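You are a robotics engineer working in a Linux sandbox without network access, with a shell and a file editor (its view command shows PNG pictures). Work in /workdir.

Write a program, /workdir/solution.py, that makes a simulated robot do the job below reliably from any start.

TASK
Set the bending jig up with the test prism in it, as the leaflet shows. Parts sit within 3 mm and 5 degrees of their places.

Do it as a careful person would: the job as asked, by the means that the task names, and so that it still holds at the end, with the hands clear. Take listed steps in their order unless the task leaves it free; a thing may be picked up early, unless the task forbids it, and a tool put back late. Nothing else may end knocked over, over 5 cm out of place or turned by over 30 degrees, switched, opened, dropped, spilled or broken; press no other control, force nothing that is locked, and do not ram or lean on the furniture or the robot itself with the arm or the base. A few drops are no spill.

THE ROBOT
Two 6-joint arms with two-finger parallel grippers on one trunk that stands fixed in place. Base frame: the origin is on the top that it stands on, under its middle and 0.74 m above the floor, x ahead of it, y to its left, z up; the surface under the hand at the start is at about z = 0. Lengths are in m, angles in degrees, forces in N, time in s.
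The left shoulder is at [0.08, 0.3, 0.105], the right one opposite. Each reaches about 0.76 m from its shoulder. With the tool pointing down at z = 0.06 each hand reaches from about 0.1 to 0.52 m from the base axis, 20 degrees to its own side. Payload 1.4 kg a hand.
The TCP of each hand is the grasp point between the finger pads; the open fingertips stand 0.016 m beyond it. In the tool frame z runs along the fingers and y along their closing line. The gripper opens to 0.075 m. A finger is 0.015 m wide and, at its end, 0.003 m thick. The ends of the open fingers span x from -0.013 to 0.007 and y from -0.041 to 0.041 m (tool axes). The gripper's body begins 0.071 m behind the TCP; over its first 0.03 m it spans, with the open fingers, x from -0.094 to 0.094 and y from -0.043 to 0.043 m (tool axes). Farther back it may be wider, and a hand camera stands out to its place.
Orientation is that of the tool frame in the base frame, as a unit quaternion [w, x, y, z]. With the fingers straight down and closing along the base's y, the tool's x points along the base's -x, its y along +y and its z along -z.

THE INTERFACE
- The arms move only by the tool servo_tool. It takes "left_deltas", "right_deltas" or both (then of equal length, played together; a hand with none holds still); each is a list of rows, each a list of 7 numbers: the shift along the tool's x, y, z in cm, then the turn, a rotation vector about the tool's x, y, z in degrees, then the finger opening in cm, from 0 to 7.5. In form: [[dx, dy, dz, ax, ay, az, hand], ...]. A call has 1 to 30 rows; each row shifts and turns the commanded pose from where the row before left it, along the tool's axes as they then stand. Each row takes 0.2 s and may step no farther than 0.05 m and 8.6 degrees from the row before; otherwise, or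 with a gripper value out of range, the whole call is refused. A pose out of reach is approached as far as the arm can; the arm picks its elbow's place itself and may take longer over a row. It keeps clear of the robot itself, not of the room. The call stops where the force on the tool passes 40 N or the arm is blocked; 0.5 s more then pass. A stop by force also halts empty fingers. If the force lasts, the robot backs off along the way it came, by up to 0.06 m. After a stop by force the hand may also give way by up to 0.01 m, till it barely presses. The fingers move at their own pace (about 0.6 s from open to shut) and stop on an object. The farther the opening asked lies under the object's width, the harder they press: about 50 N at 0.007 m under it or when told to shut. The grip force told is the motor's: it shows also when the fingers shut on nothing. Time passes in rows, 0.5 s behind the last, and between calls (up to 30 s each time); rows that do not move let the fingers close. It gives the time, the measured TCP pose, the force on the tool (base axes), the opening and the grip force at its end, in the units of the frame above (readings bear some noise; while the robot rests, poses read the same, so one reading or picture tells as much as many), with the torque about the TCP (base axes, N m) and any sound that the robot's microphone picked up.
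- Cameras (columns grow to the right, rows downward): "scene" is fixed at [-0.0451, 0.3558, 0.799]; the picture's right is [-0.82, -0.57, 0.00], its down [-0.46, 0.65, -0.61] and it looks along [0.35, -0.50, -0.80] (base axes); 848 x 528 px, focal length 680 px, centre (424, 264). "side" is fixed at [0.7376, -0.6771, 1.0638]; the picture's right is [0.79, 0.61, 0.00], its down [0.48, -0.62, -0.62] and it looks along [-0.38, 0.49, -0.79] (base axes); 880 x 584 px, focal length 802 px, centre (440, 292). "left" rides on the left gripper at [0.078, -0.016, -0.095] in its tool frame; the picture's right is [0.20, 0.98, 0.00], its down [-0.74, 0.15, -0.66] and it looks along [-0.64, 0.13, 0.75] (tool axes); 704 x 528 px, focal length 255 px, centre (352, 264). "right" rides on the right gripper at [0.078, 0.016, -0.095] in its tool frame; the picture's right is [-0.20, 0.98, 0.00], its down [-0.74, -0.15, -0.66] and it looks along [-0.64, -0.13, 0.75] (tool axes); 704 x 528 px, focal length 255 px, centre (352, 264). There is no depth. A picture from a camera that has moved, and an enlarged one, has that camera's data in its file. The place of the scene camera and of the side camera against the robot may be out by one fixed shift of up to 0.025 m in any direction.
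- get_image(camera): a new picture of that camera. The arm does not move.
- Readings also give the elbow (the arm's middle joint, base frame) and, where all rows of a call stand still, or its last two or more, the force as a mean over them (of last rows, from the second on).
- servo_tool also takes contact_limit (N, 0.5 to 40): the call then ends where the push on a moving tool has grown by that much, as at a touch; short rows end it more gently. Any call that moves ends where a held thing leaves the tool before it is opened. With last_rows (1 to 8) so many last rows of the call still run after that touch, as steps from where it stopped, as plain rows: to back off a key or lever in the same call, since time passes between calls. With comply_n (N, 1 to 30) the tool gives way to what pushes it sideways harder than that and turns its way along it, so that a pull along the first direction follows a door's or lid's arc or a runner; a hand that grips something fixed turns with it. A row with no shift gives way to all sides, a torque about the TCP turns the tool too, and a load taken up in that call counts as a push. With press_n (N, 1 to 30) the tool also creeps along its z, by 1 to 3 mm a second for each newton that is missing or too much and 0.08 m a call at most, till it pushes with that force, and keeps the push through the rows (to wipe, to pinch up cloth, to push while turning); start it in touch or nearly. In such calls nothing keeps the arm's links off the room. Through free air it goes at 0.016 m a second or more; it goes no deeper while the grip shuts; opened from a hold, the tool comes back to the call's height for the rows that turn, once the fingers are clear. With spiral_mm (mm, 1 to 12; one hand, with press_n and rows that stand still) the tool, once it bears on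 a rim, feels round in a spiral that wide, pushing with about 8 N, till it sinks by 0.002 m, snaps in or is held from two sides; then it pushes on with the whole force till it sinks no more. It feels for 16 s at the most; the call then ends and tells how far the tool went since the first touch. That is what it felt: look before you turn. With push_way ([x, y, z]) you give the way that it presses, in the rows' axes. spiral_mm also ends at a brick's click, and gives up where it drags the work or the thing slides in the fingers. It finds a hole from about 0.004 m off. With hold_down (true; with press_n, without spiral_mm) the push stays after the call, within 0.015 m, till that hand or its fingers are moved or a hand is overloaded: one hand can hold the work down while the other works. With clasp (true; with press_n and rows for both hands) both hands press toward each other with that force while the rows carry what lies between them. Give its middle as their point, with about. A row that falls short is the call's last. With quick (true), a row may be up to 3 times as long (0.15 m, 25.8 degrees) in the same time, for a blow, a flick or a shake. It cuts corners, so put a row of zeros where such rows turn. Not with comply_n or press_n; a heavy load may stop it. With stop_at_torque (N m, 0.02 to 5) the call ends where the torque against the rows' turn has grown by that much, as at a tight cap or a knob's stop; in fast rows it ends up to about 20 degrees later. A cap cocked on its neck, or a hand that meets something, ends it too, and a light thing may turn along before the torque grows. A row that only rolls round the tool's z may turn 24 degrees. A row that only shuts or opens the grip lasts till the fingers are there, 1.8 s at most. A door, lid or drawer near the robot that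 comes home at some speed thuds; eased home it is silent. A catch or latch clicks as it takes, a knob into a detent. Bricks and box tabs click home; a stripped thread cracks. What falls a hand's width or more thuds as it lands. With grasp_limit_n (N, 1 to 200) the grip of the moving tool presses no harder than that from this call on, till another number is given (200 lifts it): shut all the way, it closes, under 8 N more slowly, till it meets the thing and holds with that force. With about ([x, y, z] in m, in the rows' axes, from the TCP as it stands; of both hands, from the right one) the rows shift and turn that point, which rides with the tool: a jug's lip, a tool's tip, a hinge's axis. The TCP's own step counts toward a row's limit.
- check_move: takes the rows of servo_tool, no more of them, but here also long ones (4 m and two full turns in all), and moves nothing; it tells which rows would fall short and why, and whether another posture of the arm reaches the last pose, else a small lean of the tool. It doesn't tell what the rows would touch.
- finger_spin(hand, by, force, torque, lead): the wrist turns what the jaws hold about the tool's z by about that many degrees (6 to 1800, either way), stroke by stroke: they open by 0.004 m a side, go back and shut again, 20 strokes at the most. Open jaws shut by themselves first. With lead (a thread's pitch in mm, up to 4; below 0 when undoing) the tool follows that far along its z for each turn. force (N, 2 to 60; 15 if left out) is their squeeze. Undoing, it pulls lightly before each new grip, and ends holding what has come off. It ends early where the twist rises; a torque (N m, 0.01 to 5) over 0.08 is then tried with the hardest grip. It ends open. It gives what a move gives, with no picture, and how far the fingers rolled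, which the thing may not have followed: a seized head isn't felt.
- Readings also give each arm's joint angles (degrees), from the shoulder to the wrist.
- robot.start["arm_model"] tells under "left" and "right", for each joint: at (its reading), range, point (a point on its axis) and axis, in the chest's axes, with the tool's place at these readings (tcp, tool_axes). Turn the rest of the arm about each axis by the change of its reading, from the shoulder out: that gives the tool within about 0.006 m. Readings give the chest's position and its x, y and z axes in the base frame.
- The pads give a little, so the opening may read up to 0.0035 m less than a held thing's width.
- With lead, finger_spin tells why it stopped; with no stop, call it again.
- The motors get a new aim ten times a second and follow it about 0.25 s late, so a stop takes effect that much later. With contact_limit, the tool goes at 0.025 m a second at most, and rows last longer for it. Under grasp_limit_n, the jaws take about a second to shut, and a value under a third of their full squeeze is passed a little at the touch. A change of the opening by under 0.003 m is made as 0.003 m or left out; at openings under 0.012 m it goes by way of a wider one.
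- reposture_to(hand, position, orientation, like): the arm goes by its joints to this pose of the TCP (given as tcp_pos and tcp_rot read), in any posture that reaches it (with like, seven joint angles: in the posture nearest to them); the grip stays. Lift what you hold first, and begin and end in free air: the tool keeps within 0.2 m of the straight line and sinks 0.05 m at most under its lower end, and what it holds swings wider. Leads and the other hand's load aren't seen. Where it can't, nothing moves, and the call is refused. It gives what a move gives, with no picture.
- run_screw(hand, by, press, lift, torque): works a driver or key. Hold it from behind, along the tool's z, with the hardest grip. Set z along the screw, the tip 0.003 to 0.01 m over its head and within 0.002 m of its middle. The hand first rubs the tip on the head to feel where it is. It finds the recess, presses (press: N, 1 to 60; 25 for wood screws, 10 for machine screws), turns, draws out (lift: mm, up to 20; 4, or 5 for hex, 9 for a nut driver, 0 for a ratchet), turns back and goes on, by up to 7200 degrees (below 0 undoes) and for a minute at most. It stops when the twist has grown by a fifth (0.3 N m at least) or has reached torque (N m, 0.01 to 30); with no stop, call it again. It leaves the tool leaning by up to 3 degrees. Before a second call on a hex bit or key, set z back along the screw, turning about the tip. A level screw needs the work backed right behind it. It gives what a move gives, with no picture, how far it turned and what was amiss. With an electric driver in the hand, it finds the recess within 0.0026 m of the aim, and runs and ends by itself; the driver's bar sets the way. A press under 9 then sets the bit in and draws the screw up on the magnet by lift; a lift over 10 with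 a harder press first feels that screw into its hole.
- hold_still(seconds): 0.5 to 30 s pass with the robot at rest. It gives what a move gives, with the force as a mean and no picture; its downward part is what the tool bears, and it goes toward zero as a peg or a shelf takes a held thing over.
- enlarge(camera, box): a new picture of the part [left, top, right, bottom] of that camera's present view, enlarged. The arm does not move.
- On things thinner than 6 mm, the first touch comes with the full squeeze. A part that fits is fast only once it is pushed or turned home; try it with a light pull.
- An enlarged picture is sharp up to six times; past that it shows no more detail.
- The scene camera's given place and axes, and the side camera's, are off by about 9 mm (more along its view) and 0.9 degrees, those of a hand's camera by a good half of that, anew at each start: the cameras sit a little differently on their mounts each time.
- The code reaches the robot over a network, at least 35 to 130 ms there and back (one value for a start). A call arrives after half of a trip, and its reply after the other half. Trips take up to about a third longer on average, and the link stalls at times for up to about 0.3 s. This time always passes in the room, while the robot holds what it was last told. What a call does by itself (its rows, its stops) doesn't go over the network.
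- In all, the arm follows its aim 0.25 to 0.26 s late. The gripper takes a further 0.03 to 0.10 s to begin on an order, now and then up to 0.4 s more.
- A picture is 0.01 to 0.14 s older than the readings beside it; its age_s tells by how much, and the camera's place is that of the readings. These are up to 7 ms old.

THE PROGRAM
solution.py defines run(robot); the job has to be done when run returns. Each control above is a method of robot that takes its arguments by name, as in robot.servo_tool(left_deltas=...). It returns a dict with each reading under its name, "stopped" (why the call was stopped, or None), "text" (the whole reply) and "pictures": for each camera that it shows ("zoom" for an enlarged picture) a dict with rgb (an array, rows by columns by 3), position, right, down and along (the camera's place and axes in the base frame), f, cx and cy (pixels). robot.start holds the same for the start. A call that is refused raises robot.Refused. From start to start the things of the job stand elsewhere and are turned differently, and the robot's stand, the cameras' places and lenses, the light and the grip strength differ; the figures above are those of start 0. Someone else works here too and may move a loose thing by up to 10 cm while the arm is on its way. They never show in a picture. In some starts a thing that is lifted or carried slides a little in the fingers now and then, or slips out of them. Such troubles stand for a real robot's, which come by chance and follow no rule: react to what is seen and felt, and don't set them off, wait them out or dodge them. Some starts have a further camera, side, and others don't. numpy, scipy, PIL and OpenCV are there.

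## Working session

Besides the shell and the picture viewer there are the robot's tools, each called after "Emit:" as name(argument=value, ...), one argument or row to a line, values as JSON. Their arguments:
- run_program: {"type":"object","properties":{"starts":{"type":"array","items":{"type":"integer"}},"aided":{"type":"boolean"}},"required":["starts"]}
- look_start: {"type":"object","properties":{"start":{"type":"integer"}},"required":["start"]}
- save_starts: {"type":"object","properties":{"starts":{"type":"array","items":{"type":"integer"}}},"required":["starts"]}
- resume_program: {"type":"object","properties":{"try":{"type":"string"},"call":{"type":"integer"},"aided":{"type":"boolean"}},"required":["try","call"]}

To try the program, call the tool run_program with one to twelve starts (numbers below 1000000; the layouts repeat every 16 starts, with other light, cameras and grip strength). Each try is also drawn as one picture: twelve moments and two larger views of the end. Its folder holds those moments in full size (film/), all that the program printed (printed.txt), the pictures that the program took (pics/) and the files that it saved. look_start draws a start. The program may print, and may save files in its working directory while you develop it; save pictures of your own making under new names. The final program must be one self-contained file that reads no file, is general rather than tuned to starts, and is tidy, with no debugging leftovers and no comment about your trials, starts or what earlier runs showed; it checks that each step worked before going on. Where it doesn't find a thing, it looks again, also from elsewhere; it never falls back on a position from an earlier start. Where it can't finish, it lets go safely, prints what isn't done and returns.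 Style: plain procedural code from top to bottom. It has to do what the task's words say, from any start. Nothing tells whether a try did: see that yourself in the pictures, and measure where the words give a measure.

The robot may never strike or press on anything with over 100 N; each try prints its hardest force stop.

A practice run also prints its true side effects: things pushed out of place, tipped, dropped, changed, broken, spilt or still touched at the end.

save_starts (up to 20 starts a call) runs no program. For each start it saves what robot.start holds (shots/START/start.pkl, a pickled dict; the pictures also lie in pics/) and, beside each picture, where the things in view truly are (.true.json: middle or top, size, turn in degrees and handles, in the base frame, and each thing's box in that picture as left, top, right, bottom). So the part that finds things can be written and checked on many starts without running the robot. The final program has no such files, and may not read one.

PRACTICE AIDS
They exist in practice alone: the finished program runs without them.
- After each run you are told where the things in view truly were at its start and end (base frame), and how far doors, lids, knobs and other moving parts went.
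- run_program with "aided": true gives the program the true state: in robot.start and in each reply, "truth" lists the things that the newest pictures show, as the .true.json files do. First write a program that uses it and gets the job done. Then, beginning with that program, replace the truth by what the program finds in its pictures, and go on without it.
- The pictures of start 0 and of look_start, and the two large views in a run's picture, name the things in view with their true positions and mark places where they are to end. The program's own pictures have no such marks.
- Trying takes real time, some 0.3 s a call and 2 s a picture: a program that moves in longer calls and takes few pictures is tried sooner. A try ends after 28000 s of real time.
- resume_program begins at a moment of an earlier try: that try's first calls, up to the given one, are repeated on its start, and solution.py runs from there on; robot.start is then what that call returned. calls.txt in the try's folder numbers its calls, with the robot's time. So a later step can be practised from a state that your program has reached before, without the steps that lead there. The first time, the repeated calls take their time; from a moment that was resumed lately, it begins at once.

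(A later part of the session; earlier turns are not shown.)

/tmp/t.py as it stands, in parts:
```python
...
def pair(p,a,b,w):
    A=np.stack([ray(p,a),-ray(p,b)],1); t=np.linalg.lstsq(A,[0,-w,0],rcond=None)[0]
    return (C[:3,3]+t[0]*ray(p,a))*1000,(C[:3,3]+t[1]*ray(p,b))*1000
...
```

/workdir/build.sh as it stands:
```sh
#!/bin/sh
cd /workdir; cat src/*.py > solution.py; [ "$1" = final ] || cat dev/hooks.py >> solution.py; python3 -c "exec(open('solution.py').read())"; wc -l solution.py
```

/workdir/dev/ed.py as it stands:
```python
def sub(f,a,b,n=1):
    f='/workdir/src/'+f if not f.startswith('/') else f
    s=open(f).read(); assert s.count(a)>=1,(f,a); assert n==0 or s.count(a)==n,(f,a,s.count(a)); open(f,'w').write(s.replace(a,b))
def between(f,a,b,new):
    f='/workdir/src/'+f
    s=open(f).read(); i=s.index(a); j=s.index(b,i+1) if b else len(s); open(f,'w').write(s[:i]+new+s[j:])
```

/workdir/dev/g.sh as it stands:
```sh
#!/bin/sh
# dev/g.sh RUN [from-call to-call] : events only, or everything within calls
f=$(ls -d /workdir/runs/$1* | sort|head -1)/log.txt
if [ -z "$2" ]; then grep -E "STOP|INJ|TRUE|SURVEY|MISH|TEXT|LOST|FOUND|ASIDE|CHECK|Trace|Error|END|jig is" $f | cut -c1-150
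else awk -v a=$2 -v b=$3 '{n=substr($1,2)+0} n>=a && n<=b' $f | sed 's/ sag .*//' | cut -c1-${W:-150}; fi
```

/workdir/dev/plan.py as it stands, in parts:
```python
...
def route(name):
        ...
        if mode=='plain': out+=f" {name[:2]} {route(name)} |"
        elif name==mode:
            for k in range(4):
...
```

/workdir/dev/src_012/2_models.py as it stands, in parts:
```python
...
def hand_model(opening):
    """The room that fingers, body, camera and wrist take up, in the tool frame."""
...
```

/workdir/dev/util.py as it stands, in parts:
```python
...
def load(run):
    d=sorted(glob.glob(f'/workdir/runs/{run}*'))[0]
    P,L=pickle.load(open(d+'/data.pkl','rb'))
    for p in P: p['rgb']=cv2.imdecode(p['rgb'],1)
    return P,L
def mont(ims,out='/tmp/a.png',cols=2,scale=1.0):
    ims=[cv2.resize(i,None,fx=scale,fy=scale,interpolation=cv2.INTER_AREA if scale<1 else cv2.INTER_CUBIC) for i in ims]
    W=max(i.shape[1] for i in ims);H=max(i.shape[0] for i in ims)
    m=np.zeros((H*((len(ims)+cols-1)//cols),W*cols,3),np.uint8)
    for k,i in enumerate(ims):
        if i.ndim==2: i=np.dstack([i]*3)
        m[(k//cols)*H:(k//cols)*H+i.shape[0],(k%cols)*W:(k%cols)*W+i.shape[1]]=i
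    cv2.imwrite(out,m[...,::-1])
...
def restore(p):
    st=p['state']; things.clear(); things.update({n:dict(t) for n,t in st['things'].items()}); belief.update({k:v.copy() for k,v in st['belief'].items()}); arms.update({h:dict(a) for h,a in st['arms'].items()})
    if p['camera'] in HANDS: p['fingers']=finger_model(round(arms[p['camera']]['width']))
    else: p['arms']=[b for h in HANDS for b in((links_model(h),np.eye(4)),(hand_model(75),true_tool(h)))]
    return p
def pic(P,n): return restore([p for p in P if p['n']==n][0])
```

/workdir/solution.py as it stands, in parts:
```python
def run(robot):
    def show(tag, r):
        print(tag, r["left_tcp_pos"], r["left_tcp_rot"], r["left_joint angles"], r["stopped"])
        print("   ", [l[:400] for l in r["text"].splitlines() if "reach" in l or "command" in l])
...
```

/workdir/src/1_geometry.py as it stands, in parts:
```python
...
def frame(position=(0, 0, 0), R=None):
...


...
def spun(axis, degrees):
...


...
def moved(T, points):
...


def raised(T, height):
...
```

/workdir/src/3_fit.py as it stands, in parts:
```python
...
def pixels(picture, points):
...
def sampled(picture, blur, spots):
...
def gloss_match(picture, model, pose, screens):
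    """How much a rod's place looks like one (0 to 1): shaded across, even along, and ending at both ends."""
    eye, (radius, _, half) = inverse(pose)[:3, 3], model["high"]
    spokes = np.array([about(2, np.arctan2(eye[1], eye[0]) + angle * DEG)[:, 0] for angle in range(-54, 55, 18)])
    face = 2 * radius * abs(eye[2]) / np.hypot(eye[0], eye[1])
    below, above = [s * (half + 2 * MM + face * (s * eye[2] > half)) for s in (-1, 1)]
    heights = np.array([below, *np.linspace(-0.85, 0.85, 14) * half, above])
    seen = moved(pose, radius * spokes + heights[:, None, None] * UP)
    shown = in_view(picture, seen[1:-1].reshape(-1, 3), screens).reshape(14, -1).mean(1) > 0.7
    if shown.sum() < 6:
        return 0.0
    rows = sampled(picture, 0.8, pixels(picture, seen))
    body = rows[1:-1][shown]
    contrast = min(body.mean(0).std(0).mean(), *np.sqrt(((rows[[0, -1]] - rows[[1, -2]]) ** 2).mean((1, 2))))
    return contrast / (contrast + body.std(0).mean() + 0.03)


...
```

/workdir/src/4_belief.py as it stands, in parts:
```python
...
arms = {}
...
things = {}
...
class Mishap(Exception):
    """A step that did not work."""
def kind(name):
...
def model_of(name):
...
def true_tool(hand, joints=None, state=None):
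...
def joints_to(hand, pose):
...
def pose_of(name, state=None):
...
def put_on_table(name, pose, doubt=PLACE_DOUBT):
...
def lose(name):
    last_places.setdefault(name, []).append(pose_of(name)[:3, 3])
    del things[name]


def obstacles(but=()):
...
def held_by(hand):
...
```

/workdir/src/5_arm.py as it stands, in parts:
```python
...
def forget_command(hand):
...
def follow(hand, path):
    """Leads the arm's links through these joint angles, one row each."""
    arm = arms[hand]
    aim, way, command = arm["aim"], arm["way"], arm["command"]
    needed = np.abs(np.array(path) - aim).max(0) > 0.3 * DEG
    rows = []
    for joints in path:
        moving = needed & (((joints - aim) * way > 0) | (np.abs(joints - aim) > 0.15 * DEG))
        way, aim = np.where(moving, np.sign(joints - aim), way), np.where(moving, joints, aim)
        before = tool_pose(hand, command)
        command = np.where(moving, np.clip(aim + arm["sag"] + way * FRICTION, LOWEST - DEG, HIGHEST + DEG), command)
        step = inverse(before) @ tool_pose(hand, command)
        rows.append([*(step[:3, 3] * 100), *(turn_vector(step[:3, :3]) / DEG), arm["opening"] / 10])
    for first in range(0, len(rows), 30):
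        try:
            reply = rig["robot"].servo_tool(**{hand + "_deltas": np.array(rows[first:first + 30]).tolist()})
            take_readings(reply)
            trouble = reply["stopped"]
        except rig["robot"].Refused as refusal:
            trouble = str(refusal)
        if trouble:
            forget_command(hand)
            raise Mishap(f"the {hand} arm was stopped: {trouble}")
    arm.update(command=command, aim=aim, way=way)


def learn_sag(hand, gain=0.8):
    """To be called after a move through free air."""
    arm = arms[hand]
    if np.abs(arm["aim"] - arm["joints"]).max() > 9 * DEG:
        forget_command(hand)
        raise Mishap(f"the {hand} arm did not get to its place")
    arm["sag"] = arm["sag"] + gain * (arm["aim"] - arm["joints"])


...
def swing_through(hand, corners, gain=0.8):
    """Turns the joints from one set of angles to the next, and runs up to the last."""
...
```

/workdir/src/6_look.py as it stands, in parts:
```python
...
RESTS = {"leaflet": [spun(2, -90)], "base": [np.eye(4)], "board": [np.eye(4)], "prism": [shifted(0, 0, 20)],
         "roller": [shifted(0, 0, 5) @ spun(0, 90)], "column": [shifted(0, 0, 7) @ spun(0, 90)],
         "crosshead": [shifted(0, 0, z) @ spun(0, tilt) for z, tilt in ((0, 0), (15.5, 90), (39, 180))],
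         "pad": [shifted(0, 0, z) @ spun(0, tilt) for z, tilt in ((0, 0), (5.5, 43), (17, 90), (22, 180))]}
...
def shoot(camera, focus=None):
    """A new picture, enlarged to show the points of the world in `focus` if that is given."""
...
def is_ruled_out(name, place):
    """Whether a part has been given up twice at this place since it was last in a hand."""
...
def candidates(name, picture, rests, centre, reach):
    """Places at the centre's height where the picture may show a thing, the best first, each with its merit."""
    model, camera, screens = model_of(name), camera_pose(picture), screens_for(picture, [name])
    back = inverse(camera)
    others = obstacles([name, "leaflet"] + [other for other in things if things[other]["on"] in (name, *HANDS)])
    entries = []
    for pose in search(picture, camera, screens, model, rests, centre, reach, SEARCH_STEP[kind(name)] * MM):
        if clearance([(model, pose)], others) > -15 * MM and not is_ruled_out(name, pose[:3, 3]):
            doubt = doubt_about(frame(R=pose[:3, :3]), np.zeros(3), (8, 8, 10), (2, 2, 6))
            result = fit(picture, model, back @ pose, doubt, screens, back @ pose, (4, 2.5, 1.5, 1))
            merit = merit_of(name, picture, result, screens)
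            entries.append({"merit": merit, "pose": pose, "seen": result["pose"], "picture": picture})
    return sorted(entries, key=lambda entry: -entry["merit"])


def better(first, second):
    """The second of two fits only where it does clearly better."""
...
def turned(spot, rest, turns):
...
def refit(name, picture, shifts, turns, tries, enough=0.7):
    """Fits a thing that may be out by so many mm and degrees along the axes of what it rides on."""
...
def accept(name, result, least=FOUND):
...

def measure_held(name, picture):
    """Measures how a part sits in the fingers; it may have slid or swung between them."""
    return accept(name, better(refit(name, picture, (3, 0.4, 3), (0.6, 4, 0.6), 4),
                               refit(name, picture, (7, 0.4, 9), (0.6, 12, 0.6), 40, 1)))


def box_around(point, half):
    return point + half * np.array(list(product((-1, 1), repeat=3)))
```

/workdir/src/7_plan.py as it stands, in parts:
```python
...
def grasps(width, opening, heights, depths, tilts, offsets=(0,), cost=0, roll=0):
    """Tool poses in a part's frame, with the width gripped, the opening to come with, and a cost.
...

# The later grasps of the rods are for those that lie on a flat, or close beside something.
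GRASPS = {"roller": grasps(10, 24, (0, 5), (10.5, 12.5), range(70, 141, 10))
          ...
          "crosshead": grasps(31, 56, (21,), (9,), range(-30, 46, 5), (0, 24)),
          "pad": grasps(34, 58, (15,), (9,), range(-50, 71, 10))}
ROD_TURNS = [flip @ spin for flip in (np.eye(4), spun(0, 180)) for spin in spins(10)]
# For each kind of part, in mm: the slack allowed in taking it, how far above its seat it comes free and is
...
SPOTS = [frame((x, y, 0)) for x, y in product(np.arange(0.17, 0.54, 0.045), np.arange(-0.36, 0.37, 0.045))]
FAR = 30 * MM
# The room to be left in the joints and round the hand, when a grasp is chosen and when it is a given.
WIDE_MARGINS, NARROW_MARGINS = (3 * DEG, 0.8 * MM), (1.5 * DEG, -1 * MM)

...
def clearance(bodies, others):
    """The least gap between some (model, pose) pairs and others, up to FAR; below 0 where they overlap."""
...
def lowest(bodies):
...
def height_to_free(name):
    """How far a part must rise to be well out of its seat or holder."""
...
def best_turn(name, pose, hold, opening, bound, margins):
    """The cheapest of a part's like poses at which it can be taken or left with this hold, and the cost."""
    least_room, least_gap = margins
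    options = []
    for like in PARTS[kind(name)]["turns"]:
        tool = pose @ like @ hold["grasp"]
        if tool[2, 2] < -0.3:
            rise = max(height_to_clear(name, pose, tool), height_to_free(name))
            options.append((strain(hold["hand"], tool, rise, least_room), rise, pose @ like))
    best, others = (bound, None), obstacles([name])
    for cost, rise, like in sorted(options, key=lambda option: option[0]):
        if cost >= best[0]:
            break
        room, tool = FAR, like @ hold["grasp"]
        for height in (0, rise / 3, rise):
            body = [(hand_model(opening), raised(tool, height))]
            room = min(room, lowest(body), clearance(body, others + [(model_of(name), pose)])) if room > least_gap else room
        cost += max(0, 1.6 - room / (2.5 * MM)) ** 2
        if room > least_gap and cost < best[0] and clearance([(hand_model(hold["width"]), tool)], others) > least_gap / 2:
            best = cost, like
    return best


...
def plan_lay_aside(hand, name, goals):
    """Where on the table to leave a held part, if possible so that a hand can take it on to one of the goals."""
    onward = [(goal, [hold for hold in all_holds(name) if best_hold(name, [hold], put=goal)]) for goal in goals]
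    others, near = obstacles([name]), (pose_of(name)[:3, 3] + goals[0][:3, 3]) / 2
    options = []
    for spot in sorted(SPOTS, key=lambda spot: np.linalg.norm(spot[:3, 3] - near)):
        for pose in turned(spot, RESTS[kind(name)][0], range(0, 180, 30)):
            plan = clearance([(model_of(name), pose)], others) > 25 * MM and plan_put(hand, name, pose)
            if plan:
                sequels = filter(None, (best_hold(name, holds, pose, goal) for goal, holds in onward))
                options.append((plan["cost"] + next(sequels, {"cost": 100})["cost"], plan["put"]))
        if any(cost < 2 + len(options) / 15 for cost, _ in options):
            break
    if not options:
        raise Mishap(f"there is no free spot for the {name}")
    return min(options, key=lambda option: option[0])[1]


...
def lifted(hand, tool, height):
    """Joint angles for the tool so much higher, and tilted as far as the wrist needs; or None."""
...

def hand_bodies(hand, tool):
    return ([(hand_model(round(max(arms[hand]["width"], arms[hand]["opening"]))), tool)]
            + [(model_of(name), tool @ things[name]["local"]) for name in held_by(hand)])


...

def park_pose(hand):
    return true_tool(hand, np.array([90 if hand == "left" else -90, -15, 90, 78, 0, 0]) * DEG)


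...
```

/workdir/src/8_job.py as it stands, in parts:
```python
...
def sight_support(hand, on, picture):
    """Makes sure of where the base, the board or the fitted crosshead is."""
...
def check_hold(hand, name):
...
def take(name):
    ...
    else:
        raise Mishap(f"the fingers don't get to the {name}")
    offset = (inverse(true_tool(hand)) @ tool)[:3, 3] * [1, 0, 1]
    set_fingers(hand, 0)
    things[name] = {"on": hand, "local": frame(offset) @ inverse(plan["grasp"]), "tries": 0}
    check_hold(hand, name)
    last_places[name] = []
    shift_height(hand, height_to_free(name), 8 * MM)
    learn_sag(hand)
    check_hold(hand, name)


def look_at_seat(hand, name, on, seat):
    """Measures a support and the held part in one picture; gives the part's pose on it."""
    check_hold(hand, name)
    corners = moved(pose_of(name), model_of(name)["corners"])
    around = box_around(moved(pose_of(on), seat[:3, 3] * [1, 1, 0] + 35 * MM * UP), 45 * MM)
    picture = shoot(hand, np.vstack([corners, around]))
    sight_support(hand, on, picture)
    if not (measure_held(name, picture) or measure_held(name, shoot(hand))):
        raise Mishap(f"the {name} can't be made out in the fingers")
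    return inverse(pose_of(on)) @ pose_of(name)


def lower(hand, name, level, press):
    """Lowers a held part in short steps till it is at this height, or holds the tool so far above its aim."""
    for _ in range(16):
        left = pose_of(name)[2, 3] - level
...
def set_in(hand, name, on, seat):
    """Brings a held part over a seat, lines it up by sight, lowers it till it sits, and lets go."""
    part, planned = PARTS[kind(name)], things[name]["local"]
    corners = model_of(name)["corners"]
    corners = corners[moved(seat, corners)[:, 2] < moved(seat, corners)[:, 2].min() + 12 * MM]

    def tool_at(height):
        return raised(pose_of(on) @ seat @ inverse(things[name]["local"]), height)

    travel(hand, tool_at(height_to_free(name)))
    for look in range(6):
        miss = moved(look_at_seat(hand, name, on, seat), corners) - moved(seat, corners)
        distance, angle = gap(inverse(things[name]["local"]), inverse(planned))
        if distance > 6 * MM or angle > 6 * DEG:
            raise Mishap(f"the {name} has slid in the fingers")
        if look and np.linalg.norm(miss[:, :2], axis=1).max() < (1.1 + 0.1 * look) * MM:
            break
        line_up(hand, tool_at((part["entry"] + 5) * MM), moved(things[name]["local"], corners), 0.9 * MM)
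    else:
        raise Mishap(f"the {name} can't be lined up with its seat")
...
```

```bash
cd /workdir; python3 - <<'E'
exec(open('/workdir/dev/ed.py').read())
# out of reach
sub('5_arm.py','''            trouble = reply["stopped"]
''','''            trouble = reply["stopped"]
            if "out of reach" in reply["text"]:
                arm["adrift"] = True
                trouble = trouble or needed.any() and "its way is out of reach"
''')
sub('5_arm.py','''    """To be called after a move through free air."""
    arm = arms[hand]
    if np''','''    """To be called after a move through free air; a command that the robot has cut short is taken up anew."""
    arm = arms[hand]
    if arm.pop("adrift", False):
        forget_command(hand)
    elif np''')
# gloss
sub('3_fit.py','''    if shown.sum() < 6:
        return 0.0
    rows = sampled(picture, 0.8, pixels(picture, seen))
    body = rows[1:-1][shown]
    contrast = min(body.mean(0).std(0).mean(), *np.sqrt(((rows[[0, -1]] - rows[[1, -2]]) ** 2).mean((1, 2))))
''','''    if shown.sum() < 6 or not shown[[0, -1]].any():
        return 0.0
    rows = sampled(picture, 0.8, pixels(picture, seen))
    body, ends = rows[1:-1][shown], (rows[[0, -1]] - rows[[1, -2]])[shown[[0, -1]]]
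    contrast = min(body.mean(0).std(0).mean(), *np.sqrt((ends ** 2).mean((1, 2))))
''')
sub('3_fit.py','and ending at both ends.','and ending at its ends.')
# rule out by the middle
sub('4_belief.py','append(pose_of(name)[:3, 3])','append(moved(pose_of(name), model_of(name)["middle"]))')
sub('6_look.py','is_ruled_out(name, pose[:3, 3]):','is_ruled_out(name, moved(pose, model["middle"])):')
# held
between('6_look.py','def measure_held(','def box_around','''def measure_held(name, picture):
    """Measures how a part sits in the fingers; it may have slid or swung between them."""
    best = refit(name, picture, (3, 0.4, 3), (0.6, 4, 0.6), 4)
    for _ in range(3):
        wide = refit(name, picture, (7, 0.4, 9), (0.6, 12, 0.6), 40, 1)
        if better(best, wide) is best:
            break
        best = wide
        accept(name, best)
    return accept(name, best)


''')
sub('8_job.py','''    learn_sag(hand)
    check_hold(hand, name)


def look_at_seat(hand, name, on, seat):
    """Measures a support and the held part in one picture; gives the part's pose on it."""
    check_hold(hand, name)
    corners = moved(pose_of(name), model_of(name)["corners"])
    around = box_around(moved(pose_of(on), seat[:3, 3] * [1, 1, 0] + 35 * MM * UP), 45 * MM)
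    picture = shoot(hand, np.vstack([corners, around]))
    sight_support(hand, on, picture)
    if not (measure_held(name, picture) or measure_held(name, shoot(hand))):
        raise Mishap(f"the {name} can't be made out in the fingers")
    return''','''    learn_sag(hand)
    look_at_held(hand, name)


def look_at_held(hand, name, on=None, around=np.zeros((0, 3))):
    """Measures a held part, and in the same picture the support that lies under it, if one is named."""
    check_hold(hand, name)
    corners = moved(pose_of(name), model_of(name)["corners"])
    picture = shoot(hand, np.vstack([corners, corners - SLIDE * UP, around]))
    if on:
        sight_support(hand, on, picture)
    if not (measure_held(name, picture) or measure_held(name, shoot(hand))):
        raise Mishap(f"the {name} can't be made out in the fingers")


def look_at_seat(hand, name, on, seat):
    """The pose of a held part on the support of its seat."""
    look_at_held(hand, name, on, box_around(moved(pose_of(on), seat[:3, 3] * [1, 1, 0] + 35 * MM * UP), 45 * MM))
    return''')
sub('8_job.py','''height_to_free(name)))
    check_hold(hand, name)
    lower(''','''height_to_free(name)))
    look_at_held(hand, name)
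    lower(''')
# room under a carried part
sub('7_plan.py','FAR = 30 * MM\n','FAR = 30 * MM\nSLIDE = 18 * MM\n')
between('7_plan.py','def hand_bodies(','def park_pose','''def hand_bodies(hand, tool, slide=0.0):
    """The hand and what it holds; the latter also as it would hang after sliding down so far."""
    return ([(hand_model(round(max(arms[hand]["width"], arms[hand]["opening"]))), tool)]
            + [(model_of(name), raised(tool @ things[name]["local"], -drop)) for name in held_by(hand) for drop in {0, slide}])


def way_is_free(hand, a, b, others, spare, floor, slide=0.0):
    for share in np.linspace(0, 1, int(np.abs(b - a).max() / (2.5 * DEG)) + 3):
        bodies = hand_bodies(hand, true_tool(hand, a + share * (b - a)), slide)
        if lowest(bodies) < floor - slide or clearance(bodies, others) < spare:
            return False
    return True


def travel(hand, goal):
    """Takes the tool to a pose by the lowest free way: up, across and down."""
    others = obstacles(held_by(hand))
    floor = 50 * MM if held_by(hand) else 135 * MM
    ends = []
    for tool in (true_tool(hand), goal):
        spare = min(clearance(hand_bodies(hand, tool), others), 8 * MM) - 2 * MM
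        tops = [(height, lifted(hand, tool, height * MM)) for height in (0, 15, 35, 60, 90, 120, 160, 200)]
        ends.append([(height, top) for height, top in tops if top is not None
                     and way_is_free(hand, top, top, others, 14 * MM, floor)
                     and way_is_free(hand, joints_to(hand, tool), top, others, spare, -1)])
    ways = sorted(product(*ends), key=lambda pair: pair[0][0] + pair[1][0])
    for slide, ((_, a), (height, b)) in product((SLIDE, 0), ways):
        if way_is_free(hand, a, b, others, 14 * MM, floor, slide):
            swing_through(hand, [a, b, joints_to(hand, goal)] if height else [a, b])
            return
    raise Mishap(f"there is no free way for the {hand} arm")


''')
# pad flip
sub('7_plan.py','''# The later grasps of the rods are for those that lie on a flat, or close beside something.''','''# The dearer grasps are for rods that lie on a flat or close beside something, and for a pad that has
# turned over: it is first stood on its rim, and turned the rest of the way with a second hold.''')
sub('7_plan.py','''range(-50, 71, 10))}''','''range(-50, 71, 10))
          + grasps(34, 58, (12,), (13,), (-136.5, -50, -45, 45, 50, 136.5), cost=1)}''')
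sub('7_plan.py','''        for pose in turned(spot, RESTS[kind(name)][0], range(0, 180, 30)):
''','''        for pose in (spot @ rest for rest in rests):
''')
sub('7_plan.py','''    options = []
    for spot in sorted''','''    rests = turned(np.eye(4), RESTS[kind(name)][0], range(0, 180, 30))
    if name == "pad":
        rests = rests[:1] + turned(np.eye(4), RESTS["pad"][2], range(0, 360, 30))
    options = []
    for spot in sorted''')
f='/workdir/dev/plan.py'
sub(f,"        elif name==mode:","""        elif name==mode=='pad':
            T=pose_of('pad')
            for k in (3,3,2,1):
                put_on_table('pad',frame((*(T[:2,3]+rng.normal(size=2)*.03),0))@spun(2,rng.uniform(0,360))@RESTS['pad'][k]); out+=f" [{k}] {route(name)} |"
        elif name==mode:""")
E
export OMP_NUM_THREADS=1 OPENBLAS_NUM_THREADS=1; seq 0 15 | timeout 560 xargs -P 2 -n 1 python3 dev/plan.py pad | sort -n
```

```text
0  [3] l58 2.2 44/T>r58 2.8 41/50 | [3] l58 2.2 44/T>r58 2.8 41/50 | [2] l58 2.7 40/50 | [1] l58 0.6 23/20 | 31s
1  [3] l58 2.3 44/T>r58 2.8 40/50 | [3] l58 2.3 43/T>r58 2.8 40/50 | [2] r58 2.4 47/T>l58 2.6 40/50 | [1] l58 1.0 13/30 | 43s
2  [3] l58 2.4 44/T>l58 3.5 22/70 | [3] l58 2.3 44/T>l58 2.9 31/60 | [2] l58 2.4 47/T>l58 3.5 22/70 | [1] l58 1.6 7/50 | 56s
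3  [3] l58 2.6 44/T>l58 3.0 31/60 | [3] l58 2.4 43/T>r58 2.9 40/50 | [2] l58 2.8 40/50 | [1] NOTAKE | 35s
4  [3] l58 2.2 44/T>l58 2.7 41/50 | [3] l58 2.2 44/T>r58 2.9 41/50 | [2] l58 2.8 40/50 | [1] l58 0.8 14/30 | 21s
5  [3] l58 2.3 43/T>r58 3.0 30/60 | [3] l58 2.3 43/T>l58 2.7 40/50 | [2] l58 3.4 22/70 | [1] l58 1.6 7/50 | 32s
6  [3] l58 2.4 44/T>l58 3.2 31/60 | [3] l58 2.3 44/T>l58 3.2 31/60 | [2] l58 2.5 47/T>l58 2.9 31/60 | [1] l58 0.8 14/30 | 54s
7  [3] l58 2.3 44/T>r58 2.8 40/50 | [3] l58 2.3 44/T>r58 2.8 40/50 | [2] l58 3.9 41/50 | [1] l58 0.7 13/30 | 33s
8  [3] l58 2.4 44/T>l58 2.9 31/60 | [3] l58 2.6 44/T>l58 2.7 40/50 | [2] l58 2.4 47/T>l58 3.0 31/60 | [1] l58 3.6 27/70 | 38s
9  [3] l58 2.2 44/T>l58 2.7 41/50 | [3] l58 2.2 43/T>r58 2.8 40/50 | [2] r58 2.8 40/50 | [1] l58 0.7 13/30 | 33s
10  [3] l58 2.4 44/T>l58 3.1 31/60 | [3] l58 2.4 44/T>l58 3.1 31/60 | [2] l58 2.5 47/T>l58 3.1 31/60 | [1] l58 2.5 17/60 | 53s
11  [3] l58 2.3 43/T>r58 2.9 41/50 | [3] l58 2.3 43/T>r58 2.8 40/50 | [2] l58 2.8 40/50 | [1] l58 0.7 24/20 | 30s
12  [3] l58 2.2 44/T>l58 2.6 41/50 | [3] l58 2.2 44/T>l58 2.6 41/50 | [2] l58 5.5 47/T>l58 2.7 41/50 | [1] l58 0.9 23/20 | 41s
13  [3] l58 2.5 43/T>r58 2.8 41/50 | [3] l58 2.3 43/T>r58 2.8 40/50 | [2] l58 2.8 41/50 | [1] l58 1.0 13/30 | 27s
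14  [3] l58 2.6 43/T>l58 2.7 41/50 | [3] l58 2.3 43/T>l58 2.9 31/60 | [2] l58 2.6 47/T>l58 2.7 41/50 | [1] l58 1.1 7/40 | 38s
15  [3] l58 2.3 44/T>l58 2.7 41/50 | [3] l58 2.3 44/T>l58 2.7 41/50 | [2] l58 3.1 40/50 | [1] l58 0.9 23/20 | 28s
```

```bash
cd /workdir; ./build.sh; cat dev/drop.py >> solution.py
```

```text
1871 solution.py
```

Emit:
run_program(
  starts=[2,8,10,13],
  aided=true,
)

```text
start 2: the program ran to its end; ended at 844 s after 420 calls; force stops 0; side effects: none; picture: runs/016_start2/film.png
truly, at the start (base frame, m): bending jig base middle [0.345, 0.016, 0.026], turned -21.0 degrees; support roller middle [0.49, -0.319, 0.021], turned -92.0 degrees; guide column middle [0.458, -0.238, 0.063], turned -92.0 degrees; support roller middle [0.488, -0.374, 0.021], turned -92.0 degrees; guide column middle [0.528, -0.241, 0.063], turned -92.0 degrees; test prism middle [0.342, 0.309, 0.02], turned 0.0 degrees; crosshead middle [0.4, 0.207, 0.019], turned 101.0 degrees; pressure pad middle [0.531, 0.28, 0.011], turned 21.0 degrees; jig parts board middle [0.491, -0.299, 0.016], turned -92.0 degrees; leaflet middle [0.7, -0.005, 0.133], turned -89.0 degrees
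truly, at the end (base frame, m): bending jig base middle [0.345, 0.016, 0.026], turned -21.0 degrees; support roller middle [0.391, -0.002, 0.035], turned -21.0 degrees; guide column middle [0.325, -0.038, 0.073], turned -51.0 degrees; support roller middle [0.297, 0.034, 0.035], turned -21.0 degrees; guide column middle [0.366, 0.07, 0.073], turned 161.0 degrees; test prism middle [0.345, 0.016, 0.06], turned -21.0 degrees; crosshead middle [0.346, 0.016, 0.099], turned -21.0 degrees; pressure pad middle [0.451, 0.259, 0.011], turned -172.0 degrees
Trying again, as injected drop.
Trying again, as injected drop.
Trying again, as injected drop.
Trying again, as injected drop.
Trying again, as injected drop.
Trying again, as the column 2 has slid in the fingers.
Trying again, as injected drop.
Trying again, as injected drop.
Trying again, as the fingers don't get to the pad.
Trying again, as the fingers don't get to the pad.
Trying again, as the fingers don't get to the pad.
Trying again, as the fingers don't get to the pad.
Trying again, as the fingers don't get to the pad.
Not fitted: pad.

start 8: the program ran to its end; ended at 1635 s after 479 calls; force stops 0; side effects: fj roller on the floor; picture: runs/016_start8/film.png
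truly, at the start (base frame, m): bending jig base middle [0.45, 0.119, 0.026], turned -33.0 degrees; support roller middle [0.292, -0.227, 0.021], turned -117.0 degrees; guide column middle [0.298, -0.139, 0.063], turned -117.0 degrees; support roller middle [0.267, -0.275, 0.021], turned -117.0 degrees; guide column middle [0.36, -0.172, 0.063], turned -117.0 degrees; test prism middle [0.146, 0.152, 0.02], turned -88.0 degrees; crosshead middle [0.395, 0.298, 0.019], turned 90.0 degrees; pressure pad middle [0.577, 0.281, 0.011], turned 78.0 degrees; jig parts board middle [0.301, -0.209, 0.016], turned -117.0 degrees; leaflet middle [0.696, -0.001, 0.133], turned -89.0 degrees
truly, at the end (base frame, m): bending jig base middle [0.45, 0.119, 0.026], turned -33.0 degrees; support roller middle [0.492, 0.092, 0.035], turned -33.0 degrees; guide column middle [0.298, -0.14, 0.063], turned -117.0 degrees; guide column middle [0.36, -0.172, 0.063], turned -117.0 degrees; test prism middle [0.146, 0.152, 0.02], turned -88.0 degrees; crosshead middle [0.395, 0.298, 0.019], turned 90.0 degrees; pressure pad middle [0.577, 0.281, 0.011], turned 78.0 degrees
Trying again, as injected drop.
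Trying again, as the roller 1 can't be lined up with its seat.
Trying again, as the roller 1 is not where it should be.
Trying again, as the roller 1 is not where it should be.
Trying again, as the roller 1 is not where it should be.
Trying again, as injected drop.
Trying again, as the roller 2 is not where it should be.
Trying again, as the roller 2 is not where it should be.
Trying again, as the roller 2 is not where it should be.
Trying again, as the roller 2 is not where it should be.
Trying again, as the roller 2 is not where it should be.
Trying again, as the roller 2 is not where it should be.
Trying again, as the roller 2 is not in the fingers.
Trying again, as the roller 2 is not in the fingers.
Trying again, as the roller 2 is not where it should be.
Trying again, as the roller 2 is not where it should be.
Trying again, as the roller 2 is not where it should be.
Trying again, as the roller 2 can't be found.
Not fitted: roller 2, prism, column 1, column 2, crosshead, pad.

start 10: the program ran to its end; ended at 796 s after 416 calls; force stops 0; side effects: none; picture: runs/016_start10/film.png
truly, at the start (base frame, m): bending jig base middle [0.398, -0.096, 0.026], turned 4.0 degrees; support roller middle [0.465, -0.377, 0.021], turned -65.0 degrees; guide column middle [0.399, -0.315, 0.063], turned -68.0 degrees; support roller middle [0.489, -0.426, 0.021], turned -65.0 degrees; guide column middle [0.463, -0.289, 0.063], turned -65.0 degrees; test prism middle [0.234, 0.153, 0.02], turned -141.0 degrees; crosshead middle [0.432, 0.108, 0.019], turned -88.0 degrees; pressure pad middle [0.569, 0.319, 0.011], turned 170.0 degrees; jig parts board middle [0.457, -0.358, 0.016], turned -65.0 degrees; leaflet middle [0.73, -0.08, 0.133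], turned -90.0 degrees
truly, at the end (base frame, m): bending jig base middle [0.398, -0.096, 0.026], turned 4.0 degrees; support roller middle [0.448, -0.092, 0.035], turned 4.0 degrees; guide column middle [0.402, -0.153, 0.073], turned 155.0 degrees; support roller middle [0.348, -0.099, 0.035], turned 5.0 degrees; guide column middle [0.393, -0.038, 0.073], turned -30.0 degrees; test prism middle [0.398, -0.095, 0.06], turned -176.0 degrees; crosshead middle [0.397, -0.095, 0.099], turned 5.0 degrees; pressure pad middle [0.519, 0.301, 0.011], turned 38.0 degrees
Trying again, as injected drop.
Trying again, as injected drop.
Trying again, as injected drop.
Trying again, as the prism is not where it should be.
Trying again, as injected drop.
Trying again, as injected drop.
Trying again, as the column 2 does not go home.
Trying again, as injected drop.
Trying again, as the crosshead has slid in the fingers.
Trying again, as injected drop.
Trying again, as the fingers don't get to the pad.
Trying again, as the fingers don't get to the pad.
Trying again, as the fingers don't get to the pad.
Trying again, as the fingers don't get to the pad.
Trying again, as the fingers don't get to the pad.
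Not fitted: pad.

start 13: the program ran to its end; ended at 318 s after 119 calls; force stops 0; side effects: none; picture: runs/016_start13/film.png
truly, at the start (base frame, m): bending jig base middle [0.215, 0.036, 0.026], turned -19.0 degrees; support roller middle [0.265, -0.259, 0.021], turned -105.0 degrees; guide column middle [0.252, -0.173, 0.063], turned -105.0 degrees; support roller middle [0.251, -0.312, 0.021], turned -105.0 degrees; guide column middle [0.32, -0.191, 0.063], turned -105.0 degrees; test prism middle [0.426, 0.283, 0.02], turned -179.0 degrees; crosshead middle [0.386, 0.051, 0.019], turned 167.0 degrees; pressure pad middle [0.462, 0.095, 0.011], turned 167.0 degrees; jig parts board middle [0.27, -0.24, 0.016], turned -105.0 degrees; leaflet middle [0.662, 0.115, 0.133], turned -79.0 degrees
truly, at the end (base frame, m): bending jig base middle [0.215, 0.036, 0.026], turned -19.0 degrees; support roller middle [0.263, 0.02, 0.035], turned -20.0 degrees; guide column middle [0.252, -0.173, 0.063], turned -105.0 degrees; support roller middle [0.247, -0.333, 0.013], turned -105.0 degrees; guide column middle [0.32, -0.191, 0.063], turned -105.0 degrees; test prism middle [0.426, 0.283, 0.02], turned -179.0 degrees; crosshead middle [0.386, 0.051, 0.019], turned 167.0 degrees; pressure pad middle [0.462, 0.095, 0.011], turned 167.0 degrees; jig parts board middle [0.27, -0.24, 0.016], turned -105.0 degrees
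Trying again, as injected drop.
Trying again, as no hand can take the roller 1 where it seems to lie.
Trying again, as no hand can take the roller 1 where it seems to lie.
Trying again, as injected drop.
Trying again, as there is no free spot for the roller 2.
Trying again, as there is no free spot for the roller 2.
Trying again, as there is no free spot for the roller 2.
Trying again, as there is no free spot for the roller 2.
Trying again, as there is no free spot for the roller 2.
Trying again, as there is no free spot for the roller 2.
Trying again, as there is no free spot for the roller 2.
Trying again, as there is no free spot for the roller 2.
Trying again, as there is no free spot for the roller 2.
Trying again, as there is no free spot for the roller 2.
Not fitted: roller 2, prism, column 1, column 2, crosshead, pad.
```

```bash
cd /workdir; for s in 13 8; do echo == $s; dev/g.sh 016_start$s | grep -v "injected\|LOST" | uniq -f2 | cut -c1-140; done; grep PLAN runs/016_start13/log.txt | uniq -f2 | tail -4 | cut -c1-140; n=$(grep "FOUND pad" runs/016_start10/log.txt | head -1 | sed 's/\[\([0-9]*\) .*/\1/'); dev/g.sh 016_start10 $n $((n+16)) | cut -c1-130
```

```text
== 13
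[32 102s] SURVEY {'leaflet': [663, 94], 'prism': [422, 284], 'pad': [459, 97], 'base': [214, 26], 'board': [269, -259], 'crosshead': [386, 3
[42 120s] INJECT roller 1 [ 259. -281.   66.]
[45 124s] TRUE [([261, -264, 27], -105.0, 0), ([251, -312, 21], -105.0, 0)]
[47 125s] FOUND roller 1 board [ 270. -286.   14.] z [ 0.96 -0.27  0.01] # 20
[47 125s] MISHAP no hand can take the roller 1 where it seems to lie
[48 125s] FOUND roller 1 board [ 270. -286.   14.] z [ 0.96 -0.27  0.01] # 21
[48 125s] MISHAP no hand can take the roller 1 where it seems to lie
[51 155s] FOUND roller 1 board [ 264. -280.   23.] z [-0.97  0.25 -0.05] # 23
[85 221s] CHECK roller 1 [0.1 0.2 0.6] 0.2
[96 244s] INJECT roller 2 [ 246. -337.   56.]
[99 246s] TRUE [([263, 20, 35], -20.0, 0), ([250, -320, 27], -105.0, 0)]
[101 248s] FOUND roller 2 board [ 255. -342.   16.] z [ 0.97 -0.24  0.09] # 37
[109 268s] MISHAP there is no free spot for the roller 2
[119 318s] END real 322 cpu 130
== 8
[30 92s] SURVEY {'base': [457, 120], 'crosshead': [401, 299], 'pad': [585, 282], 'leaflet': [704, 0], 'board': [308, -210], 'prism': [152, 1
[39 111s] INJECT roller 1 [ 292. -229.   68.]
[42 114s] TRUE [([288, -224, 21], -117.0, 60), ([267, -275, 21], -117.0, 0)]
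[44 116s] FOUND roller 1 board [ 293. -224.   22.] z [ 0.88 -0.47 -0.  ] # 19
[81 197s] MISHAP the roller 1 can't be lined up with its seat
[100 222s] MISHAP the roller 1 is not where it should be
[108 254s] FOUND roller 1 base [505.  99.  34.] z [-0.53 -0.85 -0.01] # 35
[114 288s] CHECK roller 1 [ 0.6 10.4 -1.1] 1.1
[121 302s] MISHAP the roller 1 is not where it should be
[128 330s] FOUND roller 1 base [400.  54.  23.] z [ 0.84 -0.55 -0.04] # 38
[130 344s] MISHAP the roller 1 is not where it should be
[143 392s] FOUND roller 1 base [496.  84.  35.] z [-0.53 -0.85 -0.  ] # 47
[146 413s] CHECK roller 1 [ 0.4 -6.3 -0.1] 0.4
[149 417s] CHECK roller 1 [ 0.4 -5.8  0.3] 0.8
[164 439s] CHECK roller 1 [-0.4 -1.1 -0.3] 1.0
[177 471s] INJECT roller 2 [ 263. -284.   62.]
[179 474s] TEXT heard: thud, thud
[180 474s] TRUE [([492, 92, 35], -33.0, 60), ([82, -622, -729], -86.0, 113)]
[201 540s] FOUND roller 2 board [ 276. -276.   23.] z [-0.9   0.41 -0.14] # 68
[207 568s] MISHAP the roller 2 is not where it should be
[226 629s] FOUND roller 2 board [ 276. -276.   21.] z [-0.9   0.42 -0.13] # 80
[232 662s] MISHAP the roller 2 is not where it should be
[250 724s] FOUND roller 2 board [ 276. -276.   22.] z [-0.9   0.41 -0.14] # 91
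[256 754s] MISHAP the roller 2 is not where it should be
[274 813s] FOUND roller 2 board [ 276. -277.   23.] z [-0.9   0.41 -0.14] # 102
[280 842s] MISHAP the roller 2 is not where it should be
[291 867s] FOUND roller 2 table [ 212. -104.    5.] z [-0.99 -0.1   0.  ] # 111
[295 896s] MISHAP the roller 2 is not where it should be
[296 896s] FOUND roller 2 board [ 276. -263.   18.] z [ 0.77 -0.62 -0.16] # 113
[302 926s] MISHAP the roller 2 is not where it should be
[321 982s] FOUND roller 2 base [394.  54.  21.] z [ 0.84 -0.54 -0.03] # 126
[323 995s] CHECK roller 2 [ 33.5 -86.6 -13.4] 88.8
[326 999s] CHECK roller 2 [ 33.3 -87.5 -13.8] 88.6
[328 1002s] MISHAP the roller 2 is not in the fingers
[331 1005s] FOUND roller 2 base [401.  52.  21.] z [ 0.84 -0.55  0.01] # 129
[333 1015s] CHECK roller 2 [ 40.4 -86.7 -14.6] 89.5
[336 1019s] CHECK roller 2 [ 40.7 -88.2 -15.2] 88.6
[338 1022s] MISHAP the roller 2 is not in the fingers
[358 1093s] FOUND roller 2 board [ 268. -260.   24.] z [ 0.82 -0.57 -0.03] # 140
[363 1118s] MISHAP the roller 2 is not where it should be
[420 1372s] FOUND roller 2 base [577.  94.  25.] z [ 0.11 -0.99 -0.04] # 166
[423 1386s] MISHAP the roller 2 is not where it should be
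[424 1386s] FOUND roller 2 board [ 308. -205.   22.] z [ 0.99 -0.14 -0.  ] # 168
[429 1414s] MISHAP the roller 2 is not where it should be
[478 1624s] MISHAP the roller 2 can't be found
[479 1635s] END real 1339 cpu 528
[85 221s] PLAN roller 2 ('right', 0.0, [-7, -10, 134, 51, 0, 9], [75, 31, 81, 63, -1, 4], [-1.0, 0.0, 12.0], 24)
[101 248s] PLAN roller 2 None
[101 248s] PLAN roller 2 ('right', 3.13, [-22, 3, 127, 54, -18, -12], [-7, 4, 124, 58, -1, 8], [9.0, 0.0, 15.0], 18)
[109 268s] PLAN roller 2 None
[324 646s]   cand #104 left pad [(0.71, [516, 299, 22]), (0.52, [522, 296, 6]), (0.48, [519, 305, 6])]
[324 646s]   fit #104 left f710 pad s=0.74 sh=1.00 chi=0 [-0.3 -0.3 -0.2] [-0.   0.  -0.4]
[324 646s]   fit #104 left f710 pad s=0.74 sh=1.00 chi=0 [-0.4 -0.3 -0.3] [0.1 0.1 0.6]
[324 646s] FOUND pad table [516. 299.  22.] z [ 0. -0. -1.] # 104
[324 646s] PLAN pad None
[324 646s] PLAN pad ('left', 2.35, [18, 53, 69, 67, 40, -75], [7.0, 0.0, 4.0], 58)
[326 658s]   swing l z=56 err [0.7 0.4 3. ] 0.5 F [-4. -2.  1.] w=58.5
[327 658s]   fit #105 left f567 pad s=0.73 sh=1.00 chi=2 [-1.6  3.2  0.2] [ 0.1 -0.   3.7]
[327 658s]   fit #105 left f567 pad s=0.76 sh=1.00 chi=2 [-1.6  3.  -0.3] [0.3 2.  2. ]
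[328 661s]   swing l z=46 err [-0.3  1.9  1.7] 0.4 F [-5. -2.  1.] w=58.5
[329 663s]   swing l z=46 err [0.6 0.8 0.3] 0.3 F [-8. -4.  1.] w=58.5
[330 664s]   shift l z=21 err [0.8 0.9 6.9] 0.3 F [3. 2. 5.] w=58.5
[331 664s]   fit #106 left f465 pad s=0.75 sh=1.00 chi=2 [ 0.2 -2.  -0.2] [0.1 0.1 0.6]
[331 664s]   fit #106 left f465 pad s=0.76 sh=1.00 chi=1 [ 0.2 -2.1 -0.6] [0.9 1.3 0.5]
[332 666s]   shift l z=13 err [ 1.   0.9 13.9] 0.4 F [5. 2. 7.] w=58.5
[333 667s]   shift l z=39 err [ 0.2  0.4 -3.5] 0.5 F [ 1. -0. -2.] w=58.5
[334 670s]   swing l z=46 err [ 0.1 -1.  -0.1] 0.3 F [1. 0. 2.] w=58.5
[335 672s]   shift l z=21 err [ 1.2 -0.6  6.3] 0.2 F [1. 0. 3.] w=58.5
[336 672s]   fit #107 left f466 pad s=0.74 sh=1.00 chi=1 [-0.2  0.9 -0.1] [0.1 0.1 0.8]
[336 672s]   fit #107 left f466 pad s=0.75 sh=1.00 chi=0 [-0.3  0.9 -0.4] [0.3 1.1 0.2]
[337 673s]   shift l z=14 err [ 1.4 -0.5 12.5] 0.2 F [3. 0. 7.] w=58.5
[338 674s]   shift l z=39 err [-0.2 -1.3 -4. ] 0.8 F [-1. -1. -1.] w=58.5
[339 677s]   swing l z=46 err [-0.   0.6  1.1] 0.2 F [-6. -4.  1.] w=58.5
[340 678s]   shift l z=20 err [1.2 1.  7.3] 0.1 F [0. 0. 6.] w=58.5
```

```bash
cd /workdir; python3 - <<'E'
exec(open('dev/util.py').read())
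ims=[]
for r,ns in (('016_start10',(106,)),('016_start2',(-2,))):
    P,_=load(r)
    for n in ns:
        p=pic(P,n) if n>0 else restore(P[n]); h=p['camera']; T=true_tool(h)
        print(r,p['n'],(T[:3,3]/MM).round(),T[:3,:3][2], 'lowest', lowest([(hand_model(58),T)])/MM, [ (moved(T,s['corners'])[:,2].min()/MM).round(1) for s in hand_model(58)['solids']])
        ims.append(p['rgb'])
mont(ims,cols=2,scale=.8)
E
ls runs/016_start10/film; grep -n "shift l" runs/016_start2/log.txt | tail -8 | cut -c1-100
```

```text
016_start10 106 [515. 306.  28.] [ 0.69 -0.   -0.73] lowest 13.709943330429457 [np.float64(13.7), np.float64(16.5), np.float64(13.9), np.float64(16.7), np.float64(14.4), np.float64(22.9)]
016_start2 118 [452. 263.  27.] [ 0.69  0.   -0.72] lowest 13.439036477955312 [np.float64(13.6), np.float64(16.2), np.float64(13.4), np.float64(16.0), np.float64(13.5), np.float64(21.6)]
00_0s.png
01_32s.png
02_64s.png
03_92s.png
04_123s.png
05_178s.png
06_235s.png
07_332s.png
08_415s.png
09_524s.png
10_727s.png
11_796s.png
740:[407 821s]   shift l z=15 err [ 0.6 -0.1 11.9] 0.2 F [3. 3. 8.] w=58.1 sag [-0.1  1.1 -1.4  0.2 
741:[408 823s]   shift l z=40 err [ 0.7 -0.3 -6.1] 0.6 F [-1. -1. -3.] w=58.1 sag [-0.1  1.1 -1.4  0
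743:[410 826s]   shift l z=23 err [-0.3 -0.4  4.6] 0.3 F [1. 0. 5.] w=58.1 sag [-0.   0.9 -1.3  0.2 
746:[412 827s]   shift l z=16 err [-0.2 -0.3 11.1] 0.2 F [-1. -1.  6.] w=58.1 sag [-0.   0.9 -1.3  0
747:[413 829s]   shift l z=41 err [ 1.5  0.1 -4. ] 0.2 F [ 6.  2. -4.] w=58.1 sag [-0.   0.9 -1.3  0
749:[415 832s]   shift l z=22 err [-0.2 -0.5  5.7] 0.3 F [3. 0. 5.] w=58.1 sag [-0.   0.7 -1.2  0.2 
752:[417 834s]   shift l z=14 err [ 0.3 -0.4 12.4] 0.2 F [1. 0. 8.] w=58.1 sag [-0.   0.7 -1.2  0.2 
753:[418 835s]   shift l z=40 err [ 0.8 -0.4 -2.9] 0.2 F [ 0. -0. -2.] w=58.1 sag [-0.   0.7 -1.2  0
```

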